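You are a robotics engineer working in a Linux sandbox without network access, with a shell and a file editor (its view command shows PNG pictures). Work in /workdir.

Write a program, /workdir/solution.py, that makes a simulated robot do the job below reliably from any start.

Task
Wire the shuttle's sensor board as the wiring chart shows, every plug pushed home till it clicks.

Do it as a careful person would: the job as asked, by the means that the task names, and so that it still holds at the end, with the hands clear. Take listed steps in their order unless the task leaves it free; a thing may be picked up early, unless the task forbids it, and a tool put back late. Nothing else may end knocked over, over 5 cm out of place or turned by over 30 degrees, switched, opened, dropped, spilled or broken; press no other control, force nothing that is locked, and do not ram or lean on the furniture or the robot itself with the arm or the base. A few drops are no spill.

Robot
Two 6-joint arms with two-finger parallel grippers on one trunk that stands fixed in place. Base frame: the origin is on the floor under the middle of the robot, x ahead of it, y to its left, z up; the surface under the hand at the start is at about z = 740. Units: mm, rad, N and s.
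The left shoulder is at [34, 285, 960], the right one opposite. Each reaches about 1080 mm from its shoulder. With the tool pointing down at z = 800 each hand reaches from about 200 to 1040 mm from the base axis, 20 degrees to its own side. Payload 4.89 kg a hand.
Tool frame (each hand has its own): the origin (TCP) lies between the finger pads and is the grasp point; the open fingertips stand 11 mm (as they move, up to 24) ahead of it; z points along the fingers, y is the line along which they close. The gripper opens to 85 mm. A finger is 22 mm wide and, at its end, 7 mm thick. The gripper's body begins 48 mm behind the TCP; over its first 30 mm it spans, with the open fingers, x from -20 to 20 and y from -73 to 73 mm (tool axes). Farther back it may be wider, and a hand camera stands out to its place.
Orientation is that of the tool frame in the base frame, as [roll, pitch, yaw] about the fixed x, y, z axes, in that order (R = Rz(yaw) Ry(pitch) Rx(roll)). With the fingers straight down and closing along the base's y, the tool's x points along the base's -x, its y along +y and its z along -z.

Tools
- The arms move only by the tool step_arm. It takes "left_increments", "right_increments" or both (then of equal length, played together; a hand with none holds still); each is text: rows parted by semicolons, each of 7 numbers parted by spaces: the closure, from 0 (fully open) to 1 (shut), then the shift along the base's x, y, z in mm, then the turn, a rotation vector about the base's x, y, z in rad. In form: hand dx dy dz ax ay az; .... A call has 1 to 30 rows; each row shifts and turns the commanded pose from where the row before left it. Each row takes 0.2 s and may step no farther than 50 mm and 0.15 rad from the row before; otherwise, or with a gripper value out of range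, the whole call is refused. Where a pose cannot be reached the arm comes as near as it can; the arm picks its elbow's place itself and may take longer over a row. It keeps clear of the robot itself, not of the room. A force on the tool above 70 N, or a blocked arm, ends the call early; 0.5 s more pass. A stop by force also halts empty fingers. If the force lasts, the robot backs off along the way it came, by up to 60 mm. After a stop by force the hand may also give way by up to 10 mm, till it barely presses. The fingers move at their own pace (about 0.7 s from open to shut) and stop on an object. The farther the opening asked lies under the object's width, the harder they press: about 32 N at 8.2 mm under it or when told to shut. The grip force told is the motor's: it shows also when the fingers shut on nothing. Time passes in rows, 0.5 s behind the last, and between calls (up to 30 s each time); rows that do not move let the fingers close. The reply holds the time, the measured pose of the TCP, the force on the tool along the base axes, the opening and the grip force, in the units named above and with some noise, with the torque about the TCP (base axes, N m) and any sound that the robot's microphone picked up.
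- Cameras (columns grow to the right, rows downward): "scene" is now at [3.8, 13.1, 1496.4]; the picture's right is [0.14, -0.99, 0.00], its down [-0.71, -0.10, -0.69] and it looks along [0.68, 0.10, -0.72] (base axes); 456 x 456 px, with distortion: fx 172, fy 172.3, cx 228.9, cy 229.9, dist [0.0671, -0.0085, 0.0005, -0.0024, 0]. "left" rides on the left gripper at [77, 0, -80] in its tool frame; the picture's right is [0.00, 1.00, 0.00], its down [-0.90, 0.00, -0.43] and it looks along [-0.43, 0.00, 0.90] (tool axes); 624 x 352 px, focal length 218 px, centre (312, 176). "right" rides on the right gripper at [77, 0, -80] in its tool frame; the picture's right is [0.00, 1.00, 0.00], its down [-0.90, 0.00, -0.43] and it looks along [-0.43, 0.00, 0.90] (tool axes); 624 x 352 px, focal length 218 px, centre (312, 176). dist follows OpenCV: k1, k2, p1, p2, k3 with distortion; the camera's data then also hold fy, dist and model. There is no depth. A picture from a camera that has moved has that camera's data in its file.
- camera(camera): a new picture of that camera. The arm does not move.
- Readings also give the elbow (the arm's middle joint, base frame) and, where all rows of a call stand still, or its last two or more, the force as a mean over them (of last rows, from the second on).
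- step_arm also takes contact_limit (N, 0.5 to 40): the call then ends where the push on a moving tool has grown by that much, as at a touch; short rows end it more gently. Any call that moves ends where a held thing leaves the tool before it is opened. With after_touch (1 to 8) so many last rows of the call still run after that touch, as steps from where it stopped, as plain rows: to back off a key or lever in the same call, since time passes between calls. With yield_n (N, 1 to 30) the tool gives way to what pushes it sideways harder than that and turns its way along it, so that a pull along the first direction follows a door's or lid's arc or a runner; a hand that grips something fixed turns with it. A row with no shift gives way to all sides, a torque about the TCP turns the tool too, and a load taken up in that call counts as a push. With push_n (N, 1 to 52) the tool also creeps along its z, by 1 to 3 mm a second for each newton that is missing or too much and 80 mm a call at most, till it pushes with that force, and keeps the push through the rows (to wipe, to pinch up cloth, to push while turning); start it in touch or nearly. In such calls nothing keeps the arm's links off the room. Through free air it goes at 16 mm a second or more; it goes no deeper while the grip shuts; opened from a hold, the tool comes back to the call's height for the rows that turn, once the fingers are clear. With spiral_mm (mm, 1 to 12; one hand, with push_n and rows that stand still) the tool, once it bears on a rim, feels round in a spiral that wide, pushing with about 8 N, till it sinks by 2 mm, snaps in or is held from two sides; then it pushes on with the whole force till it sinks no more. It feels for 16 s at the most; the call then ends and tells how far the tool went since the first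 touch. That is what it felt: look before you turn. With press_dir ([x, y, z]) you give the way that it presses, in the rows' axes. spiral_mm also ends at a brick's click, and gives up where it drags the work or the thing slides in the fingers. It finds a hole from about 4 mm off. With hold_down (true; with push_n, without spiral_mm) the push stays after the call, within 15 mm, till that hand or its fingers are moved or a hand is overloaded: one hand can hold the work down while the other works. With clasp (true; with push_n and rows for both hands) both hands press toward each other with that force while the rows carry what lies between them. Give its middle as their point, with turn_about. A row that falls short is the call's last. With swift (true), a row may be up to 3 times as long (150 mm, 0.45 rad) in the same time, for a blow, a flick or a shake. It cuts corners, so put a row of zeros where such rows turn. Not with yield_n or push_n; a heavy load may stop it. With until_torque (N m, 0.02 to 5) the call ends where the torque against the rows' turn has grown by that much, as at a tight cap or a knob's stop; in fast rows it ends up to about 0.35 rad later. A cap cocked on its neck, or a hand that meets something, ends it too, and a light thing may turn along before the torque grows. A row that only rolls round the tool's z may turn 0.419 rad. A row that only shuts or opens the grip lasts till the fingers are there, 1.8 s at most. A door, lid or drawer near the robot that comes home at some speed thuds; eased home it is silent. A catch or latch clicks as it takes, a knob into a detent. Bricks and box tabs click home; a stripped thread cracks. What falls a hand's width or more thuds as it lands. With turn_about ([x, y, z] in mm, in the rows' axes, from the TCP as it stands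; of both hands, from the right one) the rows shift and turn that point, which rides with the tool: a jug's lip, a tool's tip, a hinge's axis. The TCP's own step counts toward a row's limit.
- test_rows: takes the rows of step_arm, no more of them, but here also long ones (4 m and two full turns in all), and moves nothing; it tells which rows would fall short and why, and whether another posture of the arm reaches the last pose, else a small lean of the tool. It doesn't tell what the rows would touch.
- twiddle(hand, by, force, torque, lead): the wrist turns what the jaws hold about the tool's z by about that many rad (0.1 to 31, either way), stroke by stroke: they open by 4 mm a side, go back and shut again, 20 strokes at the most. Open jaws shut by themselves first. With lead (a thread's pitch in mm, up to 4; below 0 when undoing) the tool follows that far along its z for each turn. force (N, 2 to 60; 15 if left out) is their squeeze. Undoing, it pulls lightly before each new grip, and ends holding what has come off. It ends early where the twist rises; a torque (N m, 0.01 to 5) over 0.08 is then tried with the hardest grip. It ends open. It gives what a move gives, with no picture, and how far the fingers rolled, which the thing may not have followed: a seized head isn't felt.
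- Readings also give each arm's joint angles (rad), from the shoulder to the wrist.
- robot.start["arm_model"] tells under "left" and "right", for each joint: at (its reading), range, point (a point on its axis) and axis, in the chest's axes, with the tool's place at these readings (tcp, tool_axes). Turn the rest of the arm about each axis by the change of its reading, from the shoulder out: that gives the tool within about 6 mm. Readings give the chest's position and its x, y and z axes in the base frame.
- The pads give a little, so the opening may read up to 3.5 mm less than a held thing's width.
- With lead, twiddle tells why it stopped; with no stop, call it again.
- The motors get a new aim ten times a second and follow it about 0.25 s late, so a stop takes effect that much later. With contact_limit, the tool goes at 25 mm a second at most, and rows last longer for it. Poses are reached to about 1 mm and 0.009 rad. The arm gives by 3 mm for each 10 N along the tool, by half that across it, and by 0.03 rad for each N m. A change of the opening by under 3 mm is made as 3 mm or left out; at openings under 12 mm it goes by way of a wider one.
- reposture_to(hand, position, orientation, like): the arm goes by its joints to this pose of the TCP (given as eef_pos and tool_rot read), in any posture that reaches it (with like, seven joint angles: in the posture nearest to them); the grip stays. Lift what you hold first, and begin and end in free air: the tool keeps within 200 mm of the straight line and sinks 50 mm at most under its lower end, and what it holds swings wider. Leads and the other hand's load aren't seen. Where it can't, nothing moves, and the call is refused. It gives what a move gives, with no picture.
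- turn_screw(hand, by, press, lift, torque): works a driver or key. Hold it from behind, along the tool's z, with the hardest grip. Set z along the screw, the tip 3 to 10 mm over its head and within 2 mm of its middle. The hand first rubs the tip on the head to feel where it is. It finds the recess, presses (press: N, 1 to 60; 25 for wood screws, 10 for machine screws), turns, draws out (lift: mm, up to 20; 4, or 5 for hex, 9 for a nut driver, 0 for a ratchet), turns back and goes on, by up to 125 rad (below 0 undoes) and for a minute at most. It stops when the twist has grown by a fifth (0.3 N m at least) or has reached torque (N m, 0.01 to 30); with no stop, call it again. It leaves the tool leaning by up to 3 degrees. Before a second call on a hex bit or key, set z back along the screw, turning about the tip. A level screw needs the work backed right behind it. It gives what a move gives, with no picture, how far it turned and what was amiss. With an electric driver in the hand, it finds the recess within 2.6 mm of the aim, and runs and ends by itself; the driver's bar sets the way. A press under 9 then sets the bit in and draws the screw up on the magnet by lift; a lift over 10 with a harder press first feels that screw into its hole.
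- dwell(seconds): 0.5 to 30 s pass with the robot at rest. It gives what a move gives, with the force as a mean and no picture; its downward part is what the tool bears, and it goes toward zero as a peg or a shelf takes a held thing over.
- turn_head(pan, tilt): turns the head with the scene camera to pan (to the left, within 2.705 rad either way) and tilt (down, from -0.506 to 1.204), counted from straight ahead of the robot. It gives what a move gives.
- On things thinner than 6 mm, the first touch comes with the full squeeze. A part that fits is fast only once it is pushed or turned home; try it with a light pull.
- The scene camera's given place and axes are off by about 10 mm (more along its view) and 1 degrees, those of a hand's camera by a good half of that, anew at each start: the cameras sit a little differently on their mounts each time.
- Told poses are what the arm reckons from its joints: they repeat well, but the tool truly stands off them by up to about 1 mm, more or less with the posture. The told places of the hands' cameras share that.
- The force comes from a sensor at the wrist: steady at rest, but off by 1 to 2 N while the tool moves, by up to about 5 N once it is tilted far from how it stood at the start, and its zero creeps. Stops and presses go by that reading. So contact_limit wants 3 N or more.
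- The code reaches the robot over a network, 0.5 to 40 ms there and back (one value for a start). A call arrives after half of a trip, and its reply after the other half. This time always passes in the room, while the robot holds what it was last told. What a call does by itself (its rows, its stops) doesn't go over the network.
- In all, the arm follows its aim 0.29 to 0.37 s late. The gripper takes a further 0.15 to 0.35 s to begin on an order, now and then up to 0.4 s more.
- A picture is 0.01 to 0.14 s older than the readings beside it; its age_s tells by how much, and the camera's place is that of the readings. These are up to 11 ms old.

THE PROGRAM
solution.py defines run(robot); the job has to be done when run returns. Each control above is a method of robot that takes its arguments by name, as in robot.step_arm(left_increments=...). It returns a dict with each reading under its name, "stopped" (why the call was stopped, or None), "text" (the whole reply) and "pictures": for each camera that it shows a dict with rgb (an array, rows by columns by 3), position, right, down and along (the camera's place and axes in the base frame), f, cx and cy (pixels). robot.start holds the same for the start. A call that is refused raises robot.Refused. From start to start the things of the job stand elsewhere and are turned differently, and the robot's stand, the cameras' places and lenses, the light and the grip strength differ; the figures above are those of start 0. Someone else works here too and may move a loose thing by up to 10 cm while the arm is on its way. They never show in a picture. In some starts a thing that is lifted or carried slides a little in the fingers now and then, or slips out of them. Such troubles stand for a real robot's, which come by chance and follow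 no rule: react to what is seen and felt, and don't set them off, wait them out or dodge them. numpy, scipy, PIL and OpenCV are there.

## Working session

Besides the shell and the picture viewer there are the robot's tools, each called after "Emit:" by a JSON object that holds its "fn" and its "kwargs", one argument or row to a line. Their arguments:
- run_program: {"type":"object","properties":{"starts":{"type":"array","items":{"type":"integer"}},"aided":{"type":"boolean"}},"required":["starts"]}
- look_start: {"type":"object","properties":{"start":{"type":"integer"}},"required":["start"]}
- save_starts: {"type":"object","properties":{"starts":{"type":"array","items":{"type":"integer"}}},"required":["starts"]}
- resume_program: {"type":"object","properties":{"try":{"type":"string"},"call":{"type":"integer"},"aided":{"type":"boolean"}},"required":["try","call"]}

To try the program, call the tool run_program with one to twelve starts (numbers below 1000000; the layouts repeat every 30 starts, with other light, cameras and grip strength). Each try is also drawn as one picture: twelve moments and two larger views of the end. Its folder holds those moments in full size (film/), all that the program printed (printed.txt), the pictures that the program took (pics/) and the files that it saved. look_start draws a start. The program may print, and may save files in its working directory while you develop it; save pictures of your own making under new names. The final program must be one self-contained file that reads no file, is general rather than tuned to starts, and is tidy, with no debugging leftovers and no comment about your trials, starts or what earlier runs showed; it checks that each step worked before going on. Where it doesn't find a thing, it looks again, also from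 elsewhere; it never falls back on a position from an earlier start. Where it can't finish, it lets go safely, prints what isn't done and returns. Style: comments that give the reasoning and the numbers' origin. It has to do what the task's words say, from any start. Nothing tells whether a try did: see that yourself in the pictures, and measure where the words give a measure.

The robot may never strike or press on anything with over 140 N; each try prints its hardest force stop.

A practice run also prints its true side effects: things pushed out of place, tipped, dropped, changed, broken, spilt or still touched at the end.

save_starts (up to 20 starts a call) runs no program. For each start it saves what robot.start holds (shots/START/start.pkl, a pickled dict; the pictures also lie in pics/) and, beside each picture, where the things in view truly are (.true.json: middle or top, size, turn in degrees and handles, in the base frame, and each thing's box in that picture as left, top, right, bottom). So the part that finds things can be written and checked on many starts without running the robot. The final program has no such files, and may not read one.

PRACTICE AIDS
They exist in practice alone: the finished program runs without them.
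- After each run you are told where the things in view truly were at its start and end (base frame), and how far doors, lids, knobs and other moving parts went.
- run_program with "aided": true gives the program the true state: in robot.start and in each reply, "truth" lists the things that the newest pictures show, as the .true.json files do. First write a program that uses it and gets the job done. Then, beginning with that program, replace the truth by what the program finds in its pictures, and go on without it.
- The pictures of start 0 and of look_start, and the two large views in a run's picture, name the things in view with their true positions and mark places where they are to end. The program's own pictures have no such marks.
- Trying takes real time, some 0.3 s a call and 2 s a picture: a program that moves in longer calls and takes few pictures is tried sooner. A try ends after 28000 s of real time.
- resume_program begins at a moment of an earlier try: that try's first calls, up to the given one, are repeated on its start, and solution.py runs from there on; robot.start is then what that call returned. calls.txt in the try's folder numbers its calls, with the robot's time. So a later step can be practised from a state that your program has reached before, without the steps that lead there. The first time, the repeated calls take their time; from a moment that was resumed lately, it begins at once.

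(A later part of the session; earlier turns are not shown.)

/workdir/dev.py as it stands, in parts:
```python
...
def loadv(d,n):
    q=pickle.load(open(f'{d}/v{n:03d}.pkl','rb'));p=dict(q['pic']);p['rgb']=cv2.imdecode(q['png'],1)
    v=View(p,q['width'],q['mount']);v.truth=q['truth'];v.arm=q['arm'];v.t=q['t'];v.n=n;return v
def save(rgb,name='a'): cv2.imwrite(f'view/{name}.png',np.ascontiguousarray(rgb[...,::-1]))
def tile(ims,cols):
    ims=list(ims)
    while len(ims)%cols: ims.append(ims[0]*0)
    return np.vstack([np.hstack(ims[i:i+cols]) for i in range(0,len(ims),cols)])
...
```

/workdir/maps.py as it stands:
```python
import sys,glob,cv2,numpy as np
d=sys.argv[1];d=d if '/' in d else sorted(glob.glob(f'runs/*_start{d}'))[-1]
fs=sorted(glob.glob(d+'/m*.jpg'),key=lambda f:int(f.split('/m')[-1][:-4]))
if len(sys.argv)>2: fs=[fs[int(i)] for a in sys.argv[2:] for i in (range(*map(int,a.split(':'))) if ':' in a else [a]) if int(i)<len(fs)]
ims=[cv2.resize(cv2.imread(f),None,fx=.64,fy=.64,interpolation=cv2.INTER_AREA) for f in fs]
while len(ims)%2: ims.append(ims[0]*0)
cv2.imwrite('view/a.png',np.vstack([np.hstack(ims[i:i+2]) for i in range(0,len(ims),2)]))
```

```bash
cd /workdir && python - <<'EOF'
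from dev import *
d='runs/040_start618'
save(tile([loadv(d,n).rgb[::-1,::-1] for n in (27,28,29,30)],2))
EOF
grep -l "lift off" runs/0[2-4]*/log.txt | while read f; do echo "== $f"; grep -A9 "lift off" $f | grep '^#' | cut -c1-150 | head -3;  grep '^#' $f | grep -A6 "lift off" | grep -E "carried|HEARD|map" | head -3 | cut -c1-230; done
```

```text
== runs/024_start38/log.txt
# v22 lift off green red
# v23 take green plug(211,-183,-2.14)/d2.7r0.00 -> plug(213,-184,-2.13)/d2.7r0.00
# v24 take red plug(187,201,1.55)/d7.0r0.00 -> plug(187,202,1.56)/d7.0r0.00
# v24 carried [(155,-198,-1.57), (177,251,1.55)]  None [15.6, 15.6]
# v28 map 1 {'r': [(155,252,1.49), (185,-265,-1.53)], 'y': [(73,172,1.59), (43,-341,-1.55)], 'g': [(108,312,1.58), (160,-198,-1.75)], 'b': [(261,153,1.60), (240,-360,-1.52)], 'w': [(117,246,1.49), (91,-274,-1.42)]}
== runs/024_start40/log.txt
# v22 lift off white blue
# v23 take white plug(213,-280,-2.32)/d2.7r0.00 -> plug(212,-278,-2.31)/d2.7r0.00
# v24 take blue plug(237,98,1.57)/d7.0r0.00 -> plug(237,101,1.57)/d7.0r0.00
# v24 carried [(193,-314,-1.57), (227,148,1.57)]  None [15.1, 15.6]
# v28 map 1 {'r': [(167,300,1.52), (188,-214,-1.60)], 'y': [(87,136,1.53), (103,-375,-1.56)], 'g': [(103,332,1.53), (109,-177,-1.43)], 'b': [(224,146,1.61), (176,-365,-1.38)], 'w': [(140,199,1.51), (200,-312,-1.49)]}
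# v30 carried [(232,-336,-1.57), (214,196,1.61)]  None [16.1, 16.1]
== runs/024_start48/log.txt
# v26 lift off green blue
# v27 take green plug(217,-203,-2.46)/d2.7r0.00 -> plug(204,-187,-2.47)/d7.0r0.00
# v28 take blue plug(232,267,1.56)/d7.0r0.00 -> cord(222,268,1.56)/d1.6r0.00
# v54 map 2 {'r': [(158,267,1.53), (171,-250,-1.57)], 'y': [(57,-325,-1.60)], 'g': [(93,280,1.57), (219,-198,-2.43)], 'b': [(235,267,1.57), (244,-249,-1.57)], 'w': [(136,183,1.60), (100,-330,-1.47)]}
== runs/024_start49/log.txt
# v22 lift off yellow blue
# v23 take yellow plug(211,-175,-3.01)/d2.7r0.00 -> plug(209,-174,-3.01)/d2.7r0.00
# v24 take blue plug(172,124,0.80)/d7.0r0.00 -> plug(171,125,0.81)/d7.0r0.00
# v24 carried [(161,-183,-1.57), (162,174,0.80)]  None [15.6, 15.3]
# v28 map 1 {'r': [(252,245,1.55), (202,-267,-1.26)], 'y': [(62,280,1.66), (164,-193,-1.84)], 'g': [(184,310,2.01), (92,-186,-1.59)], 'b': [(162,174,0.95), (215,-322,-1.53)], 'w': [(39,113,1.61), (50,-402,-1.59)]}
# v48 carried [(230,-239,-1.57), (156,149,1.52)]  None [15.9, 15.3]
== runs/026_start108/log.txt
# v26 lift off green blue
# v27 take green plug(224,-202,-2.46)/d2.7r0.00 -> plug(221,-200,-2.46)/d2.7r0.00
# v28 take blue plug(238,270,1.56)/d7.0r0.00 -> plug(238,269,1.56)/d7.0r0.00
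# v28 carried [(215,-316,-1.57), (228,320,1.56)]  None [15.3, 15.6]
# v32 map 1 {'r': [(162,273,1.51), (189,-245,-1.61)], 'y': [(42,188,1.53), (66,-323,-1.59)], 'g': [(116,185,1.39), (205,-323,-1.69)], 'b': [(231,316,1.49), (244,-198,-1.60)], 'w': [(142,186,1.59), (130,-330,-1.55)]}
== runs/026_start78/log.txt
# v26 lift off green blue
# v27 take green plug(223,-203,-2.46)/d2.7r0.00 -> plug(220,-200,-2.47)/d2.7r0.00
# v28 take blue plug(239,269,1.56)/d7.0r0.00 -> plug(239,269,1.56)/d7.0r0.00
# v28 carried [(214,-316,-1.57), (229,319,1.56)]  None [15.1, 15.6]
# v32 map 1 {'r': [(154,266,1.43), (159,-253,-1.51)], 'y': [(43,188,1.51), (65,-323,-1.58)], 'g': [(136,190,1.48), (211,-318,-1.61)], 'b': [(234,315,1.50), (264,-198,-1.75)], 'w': [(154,180,1.52), (84,-331,-1.48)]}
== runs/027_start138/log.txt
# v26 lift off green blue
# v27 take green plug(223,-203,-2.47)/d2.7r0.00 -> plug(220,-200,-2.47)/d2.7r0.00
# v28 take blue plug(239,269,1.55)/d7.0r0.00 -> plug(239,268,1.56)/d7.0r0.00
# v28 carried [(214,-316,-1.57), (229,319,1.55)]  None [15.1, 15.1]
# v32 map 1 {'r': [(149,264,1.46), (162,-255,-1.55)], 'y': [(43,188,1.52), (66,-324,-1.61)], 'g': [(85,178,1.30), (212,-319,-1.71)], 'b': [(232,316,1.52), (278,-195,-1.72)], 'w': [(128,176,1.51), (88,-337,-1.50)]}
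== runs/036_start65/log.txt
# v68 lift off white blue
# v69 take white plug(212,-575,-1.80)/d2.7r0.00 -> plug(214,-575,-1.80)/d2.7r0.00
# v70 take blue plug(211,-159,1.62)/d7.0r0.00 -> plug(211,-157,1.63)/d7.0r0.00
# v70 carried [(173,-567,-1.57), (201,-109,1.62)]  None [16.0, 15.1]
# v74 map 8 {'r': [(94,-140,1.56), (66,-653,-1.43)], 'y': [(145,575,1.50), (175,61,-1.62)], 'g': [(86,592,1.51), (64,74,-1.49)], 'b': [(195,-109,1.63), (218,-627,-1.57)], 'w': [(193,-55,1.85), (172,-574,-1.67)]}
== runs/036_start79/log.txt
# v26 lift off yellow blue
# v27 take yellow plug(211,-175,-3.01)/d2.7r0.00 -> plug(210,-174,-3.01)/d2.7r0.00
# v28 take blue plug(172,124,0.81)/d7.0r0.00 -> plug(171,125,0.81)/d7.0r0.00
# v28 carried [(160,-180,-1.57), (162,174,0.81)]  None [15.6, 15.6]
# v32 map 1 {'r': [(235,245,1.58), (205,-266,-1.23)], 'y': [(57,279,1.63), (152,-218,-1.93)], 'g': [(71,327,1.52), (112,-185,-1.70)], 'b': [(163,172,0.89), (213,-321,-1.47)], 'w': [(40,113,1.65), (51,-403,-1.58)]}
== runs/040_start606/log.txt
# v32 lift off white blue
# v33 take white plug(207,-363,-1.80)/d2.7r0.00 -> plug(208,-366,-1.82)/d2.7r0.00
# v34 take blue plug(233,42,1.87)/d7.0r0.00 -> plug(234,46,1.87)/d7.0r0.00
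# v34 carried [(233,-330,-1.57), (223,92,1.87)]  None [15.6, 15.6]
# v38 map 2 {'r': [(186,563,1.55), (186,48,-1.55)], 'y': [(51,143,1.25), (87,-364,-1.63)], 'g': [(43,327,1.47), (93,-181,-1.54)], 'b': [(221,89,1.66), (215,-425,-1.62)], 'w': [(114,160,1.63), (237,-330,-1.68)]}
== runs/040_start618/log.txt
# v26 lift off green blue
# v27 take green plug(222,-203,-2.46)/d2.7r0.00 -> plug(219,-199,-2.47)/d2.7r0.00
# v28 take blue plug(238,270,1.55)/d7.0r0.00 -> plug(239,269,1.56)/d7.0r0.00
# v28 carried [(214,-317,-1.57), (228,320,1.55)]  None [15.2, 15.6]
# v28 HEARD 132.5 thud, thud
# v36 map 1 {'r': [(173,267,1.65), (159,-246,-1.50)], 'y': [(42,188,1.52), (64,-326,-1.58)], 'g': [(62,170,1.23), (211,-322,-1.73)], 'b': [], 'w': [(77,185,1.31), (83,-326,-1.44)]}
== runs/040_start619/log.txt
# v26 lift off yellow blue
# v27 take yellow plug(211,-176,-3.01)/d2.7r0.00 -> plug(209,-175,-3.01)/d2.7r0.00
# v28 take blue plug(172,124,0.80)/d7.0r0.00 -> plug(172,125,0.81)/d7.0r0.00
# v28 carried [(160,-182,-1.57), (162,174,0.80)]  None [15.6, 15.1]
# v32 map 1 {'r': [(248,244,1.51), (207,-272,-1.38)], 'y': [(43,284,1.62), (165,-193,-1.90)], 'g': [(79,327,1.52), (90,-186,-1.57)], 'b': [(164,174,0.89), (216,-320,-1.47)], 'w': [(40,112,1.65), (56,-403,-1.59)]}
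```

View /workdir/view/a.png

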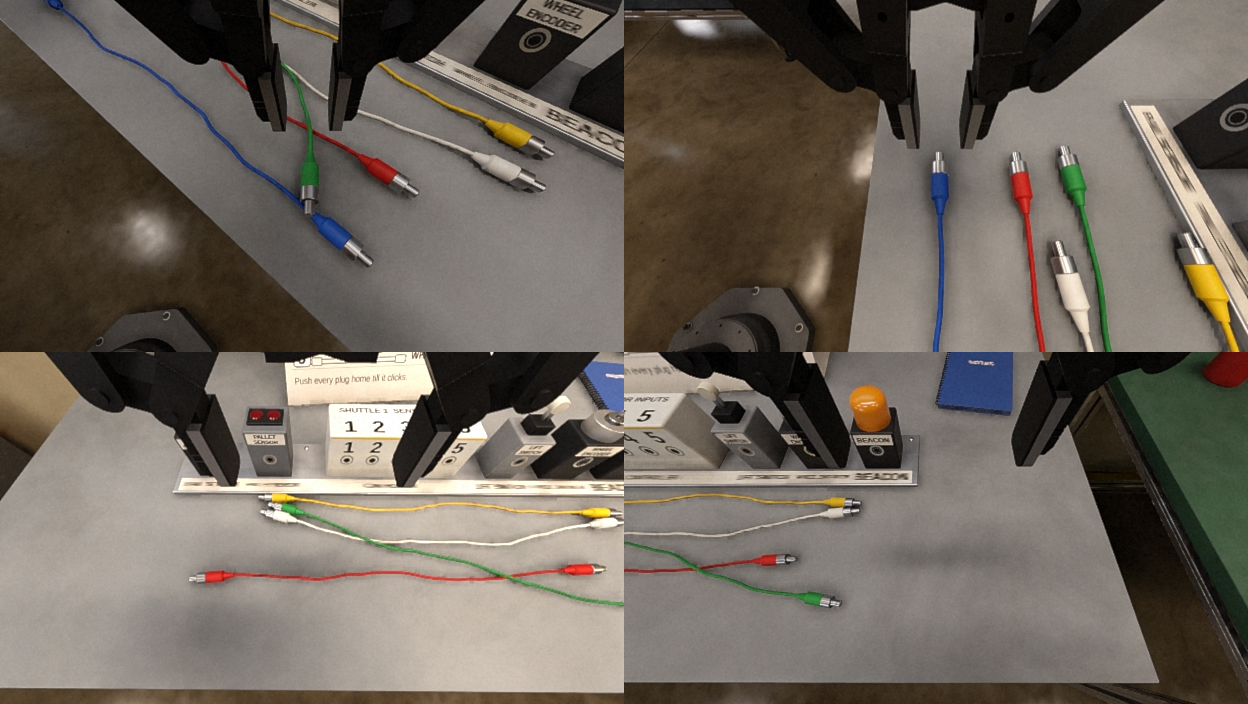

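```bash
cd /workdir && grep -H "fell short" runs/0[2-4]*/log.txt | grep -v "^[^:]*:[0-9]" | cut -c1-150; grep -H -c "fell short" runs/040*/log.txt | grep -v ":0"; echo; grep '^#' runs/040_start626/log.txt | grep -v "take\|chart\|survey\|lanes\|pushed\|press" | cut -c1-215 | head -75
```

```text
runs/026_start35/log.txt:# v111 carried [(75,381,1.57), (75,65,-1.57)] 42.21212121212122 fell short [2.7, 2.7]
runs/027_start43/log.txt:# v130 LOST fell short [15.5, 15.5]
runs/027_start46/log.txt:# v34 carried [(95,-202,1.57), (95,-650,-1.57)] 22.0 fell short [3.2, 15.6]
runs/027_start46/log.txt:# v174 carried [(-83,-885,1.04)]  fell short [3.2]
runs/027_start46/log.txt:# v184 carried [(-130,-800,1.70)]  fell short [15.6]
runs/027_start46/log.txt:# v194 carried [(-25,-915,1.19)]  fell short [2.9]
runs/027_start46/log.txt:# v204 carried [(-130,-800,1.70)]  fell short [15.6]
runs/027_start47/log.txt:# v96 touched fell short [array([-12.248,  -8.476,  39.942]), array([-21.133,  -4.137,  51.705])]
runs/027_start50/log.txt:# v102 LOST fell short [15.7, 15.7]
runs/027_start55/log.txt:# v191 LOST fell short [15.6, 15.6]
runs/027_start74/log.txt:# v98 LOST fell short [15.9, 15.9]
runs/036_start113/log.txt:# v353 LOST fell short [15.6]
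runs/036_start76/log.txt:# v40 carried [(90,-216,1.63), (65,-650,-1.51)] 36.0 fell short [3.2, 15.6]
runs/040_start619/log.txt:# v45 carried [(75,482,1.55), (84,102,-1.59)] -90.0 fell short [15.1, 2.9]
runs/040_start626/log.txt:# v56 carried [(135,583,1.58), (129,68,-1.56)]  fell short [15.7]
runs/040_start619/log.txt:1
runs/040_start626/log.txt:1

# v26 map 0 {'r': [(176,268,1.53), (206,-246,-1.67)], 'y': [(120,200,1.71), (93,-312,-1.58)], 'g': [(67,278,1.40), (127,-230,-1.78)], 'b': [(253,35,1.59), (130,-449,-1.30)], 'w': [(139,160,1.55), (140,-354,-1.54)]}
# v26 bound yellow green 
# v26 covers {'yg': 10.2, 'gy': 10.2, 'rb': 1.5} movers:r beside:w
# v26 chosen red 13
# v28 carried [(195,583,1.57), (195,68,-1.57)]  None [15.7, 15.7]
# v32 map 1 {'r': [(195,583,1.52), (197,70,-1.52)], 'y': [(74,199,1.42), (86,-314,-1.45)], 'g': [(54,276,1.49), (105,-235,-1.53)], 'b': [(253,41,1.68), (131,-452,-1.34)], 'w': [(152,159,1.59), (103,-355,-1.42)]}
# v32 bound yellow green 
# v32 covers {'yg': 11.7, 'gy': 3.2} exposed:b
# v32 chosen blue 21
# v34 carried [(195,-157,1.59), (183,-672,-1.55)]  None [15.7, 15.7]
# v38 map 2 {'r': [(195,583,1.52), (197,70,-1.52)], 'y': [(74,199,1.42), (86,-315,-1.44)], 'g': [(53,275,1.47), (104,-234,-1.53)], 'b': [(193,-159,1.56), (182,-675,-1.52)], 'w': [(152,159,1.60), (104,-354,-1.42)]}
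# v38 bound yellow green 
# v38 covers {'yg': 11.8, 'gy': 2.7}
# v38 pull apart ['green', 'yellow']
# v40 carried [(82,521,1.57), (82,-669,-1.57)]  None [15.7, 15.9]
# v44 map 3 {'r': [(195,583,1.52), (197,70,-1.52)], 'y': [(110,-151,1.69), (80,-668,-1.47)], 'g': [(78,519,1.65), (65,2,-1.62)], 'b': [(193,-159,1.56), (182,-675,-1.51)], 'w': [(151,158,1.57), (107,-356,-1.38)]}
# v44 covers {'wy': 2.5} exposed:w movers:w
# v44 chosen white 60
# v46 carried [(152,-60,1.63), (122,-575,-1.51)]  None [15.7, 15.9]
# v54 map 4 {'r': [(195,581,1.52), (197,72,-1.52)], 'y': [(108,-154,1.80)], 'g': [(78,517,1.66), (64,4,-1.62)], 'b': [(193,-159,1.56), (182,-675,-1.51)], 'w': [(153,-62,1.59), (124,-573,-1.48)]}
# v54 rescue yellow (-68,-652,-1.23) plug(108,-154,1.80)/d7.0r0.00 [(135,583,1.58), (129,68,-1.56)]
# v56 map 5 {'r': [(195,581,1.53)], 'y': [], 'g': [(78,517,1.66)], 'b': [], 'w': []}
# v56 carried [(135,583,1.58), (129,68,-1.56)]  fell short [15.7]
# v64 map 6 {'r': [(195,581,1.52), (197,70,-1.52)], 'y': [(107,-13,0.08)], 'g': [(87,520,1.54), (52,8,-1.52)], 'b': [(195,-160,1.59), (189,-678,-1.59)], 'w': [(190,-66,1.70), (127,-577,-1.49)]}
# v64 covers {'yw': 1.2} falling:y movers:y
# v64 loosen yellow (282,-114,-2.62)
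# v65 carried [(231,-95,-1.08)]  None [3.2]
# v73 map 7 {'r': [(195,581,1.52), (197,70,-1.52)], 'y': [(93,16,0.04), (44,-36,0.54)], 'g': [(87,520,1.55), (51,8,-1.49)], 'b': [(197,-161,1.57), (190,-678,-1.57)], 'w': [(190,-66,1.72), (128,-577,-1.49)]}
# v73 covers {'yw': 1.5} movers:y beside:b
# v73 chosen blue 67
# v75 carried [(129,582,1.52), (153,68,-1.62)]  None [15.7, 15.1]
# v79 map 8 {'r': [(181,589,1.48), (159,81,-1.22)], 'y': [(52,439,-1.04), (217,347,-1.42)], 'g': [(46,538,1.61), (43,23,-1.52)], 'b': [(127,583,1.61), (132,67,-1.38)], 'w': [(190,-64,1.72), (128,-577,-1.49)]}
# v79 covers {} movers:wr beside:yb
# v79 chosen white -30
# v81 carried [(152,-60,1.63), (122,-575,-1.51)]  None [15.7, 15.7]
# v85 map 9 {'r': [(181,589,1.49), (158,81,-1.23)], 'y': [(51,439,-1.03), (217,347,-1.42)], 'g': [(46,538,1.61), (42,23,-1.54)], 'b': [(128,583,1.60), (132,67,-1.38)], 'w': [(150,-61,1.60), (121,-573,-1.47)]}
# v85 covers {} movers:gr beside:yb
# v85 chosen green -10
# v87 carried [(205,-50,1.63), (175,-565,-1.51)]  None [15.7, 15.1]
# v91 map 10 {'r': [(181,588,1.49), (159,81,-1.22)], 'y': [(51,438,-1.02), (218,346,-1.43)], 'g': [(202,-49,1.63), (176,-567,-1.53)], 'b': [(130,583,1.54), (132,67,-1.39)], 'w': [(151,-61,1.59), (121,-573,-1.47)]}
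# v91 covers {} movers:r beside:yb
# v91 chosen red 30
# v93 GRIP FAILED [(0.0, 2.3)]
# v95 carried [(98,-165,1.63), (73,-601,-1.51)]  None [2.9, 6.4]
# v99 map 11 {'r': [(125,-132,1.67), (67,-647,-1.47)], 'y': [(-61,550,0.61), (231,249,-1.50)], 'g': [(202,-49,1.64), (176,-567,-1.53)], 'b': [(134,583,1.55), (132,67,-1.40)], 'w': [(138,-59,1.62), (97,-578,-1.50)]}
# v99 covers {'by': 0.0} movers:b
# v99 chosen blue 56
# v101 carried [(171,423,1.57), (171,-92,-1.57)]  None [15.7, 15.1]
# v105 map 12 {'r': [(120,-131,1.65), (68,-646,-1.46)], 'y': [(-90,573,0.05), (229,200,-1.77)], 'g': [(202,-49,1.63), (176,-567,-1.53)], 'b': [(173,423,1.55), (166,-90,-1.59)], 'w': [(135,-58,1.53), (91,-575,-1.46)]
# v105 covers {'yb': 1.9} movers:y
# v105 chosen yellow 43
# v107 carried [(80,432,1.58), (75,-32,-1.56)] 5.999999999999993 None [2.3, 15.7]
# v111 map 13 {'r': [(120,-131,1.66), (68,-647,-1.46)], 'y': [(72,475,1.38), (74,-29,-1.53)], 'g': [(202,-49,1.63), (176,-567,-1.53)], 'b': [(173,423,1.55), (166,-90,-1.55)], 'w': [(135,-58,1.54), (91,-575,-1.46)]}
# v111 covers {} movers:w beside:r
# v111 chosen white 34
# v113 carried [(123,543,1.57), (123,28,-1.57)]  None [15.7, 15.9]
# v117 map 14 {'r': [(120,-131,1.66), (68,-646,-1.46)], 'y': [(72,475,1.38), (74,-29,-1.54)], 'g': [(202,-49,1.64), (176,-567,-1.53)], 'b': [(161,423,1.56), (164,-91,-1.58)], 'w': [(124,538,1.55), (124,28,-1.49)]}
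# v117 covers {} movers:r
# v117 chosen red -30
# v119 carried [(100,-130,1.63), (70,-645,-1.51)]  None [15.7, 15.7]
# v119 stretched
# v123 map 15 {'r': [(100,-132,1.59), (71,-645,-1.46)], 'y': [(71,475,1.38), (74,-29,-1.54)], 'g': [(202,-49,1.63), (176,-567,-1.53)], 'b': [(161,423,1.56), (164,-91,-1.58)], 'w': [(124,538,1.56), (124,27,-1.49)]}
# v123 covers {} movers:b beside:w
# v123 chosen blue 13
# v125 carried [(201,583,1.57), (201,68,-1.57)]  None [15.7, 15.7]
# v129 map 16 {'r': [(100,-132,1.59), (71,-645,-1.46)], 'y': [(71,475,1.38), (73,-30,-1.54)], 'g': [(202,-49,1.63), (176,-567,-1.53)], 'b': [(202,585,1.51), (201,69,-1.53)], 'w': [(124,539,1.55), (124,28,-1.50)]}
# v129 covers {} movers:w
# v129 chosen white -30
# v131 carried [(152,-60,1.63), (122,-575,-1.51)]  None [15.7, 15.1]
# v135 map 17 {'r': [(100,-132,1.58), (71,-645,-1.46)], 'y': [(71,475,1.38), (74,-30,-1.54)], 'g': [(202,-49,1.63), (176,-567,-1.53)], 'b': [(202,584,1.51), (201,69,-1.53)], 'w': [(154,-59,1.62), (124,-577,-1.50)]}
# v135 covers {} movers:y
# v135 chosen yellow 6
# v137 carried [(117,582,1.52), (141,68,-1.62)]  None [15.7, 15.1]
# v137 stretched
# v141 map 18 {'r': [(100,-132,1.58), (71,-645,-1.46)], 'y': [(120,581,1.22), (141,68,-1.67)], 'g': [(202,-49,1.63), (176,-568,-1.53)], 'b': [(202,585,1.51), (202,69,-1.53)], 'w': [(154,-59,1.62), (124,-577,-1.51)]}
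```

```bash
cd /workdir && python maps.py runs/040_start626 0:20 && python -c "
import cv2;im=cv2.imread('view/a.png');cv2.imwrite('view/a.png',cv2.resize(im,None,fx=.8,fy=.8,interpolation=cv2.INTER_AREA))"
```

```text
(no output)
```

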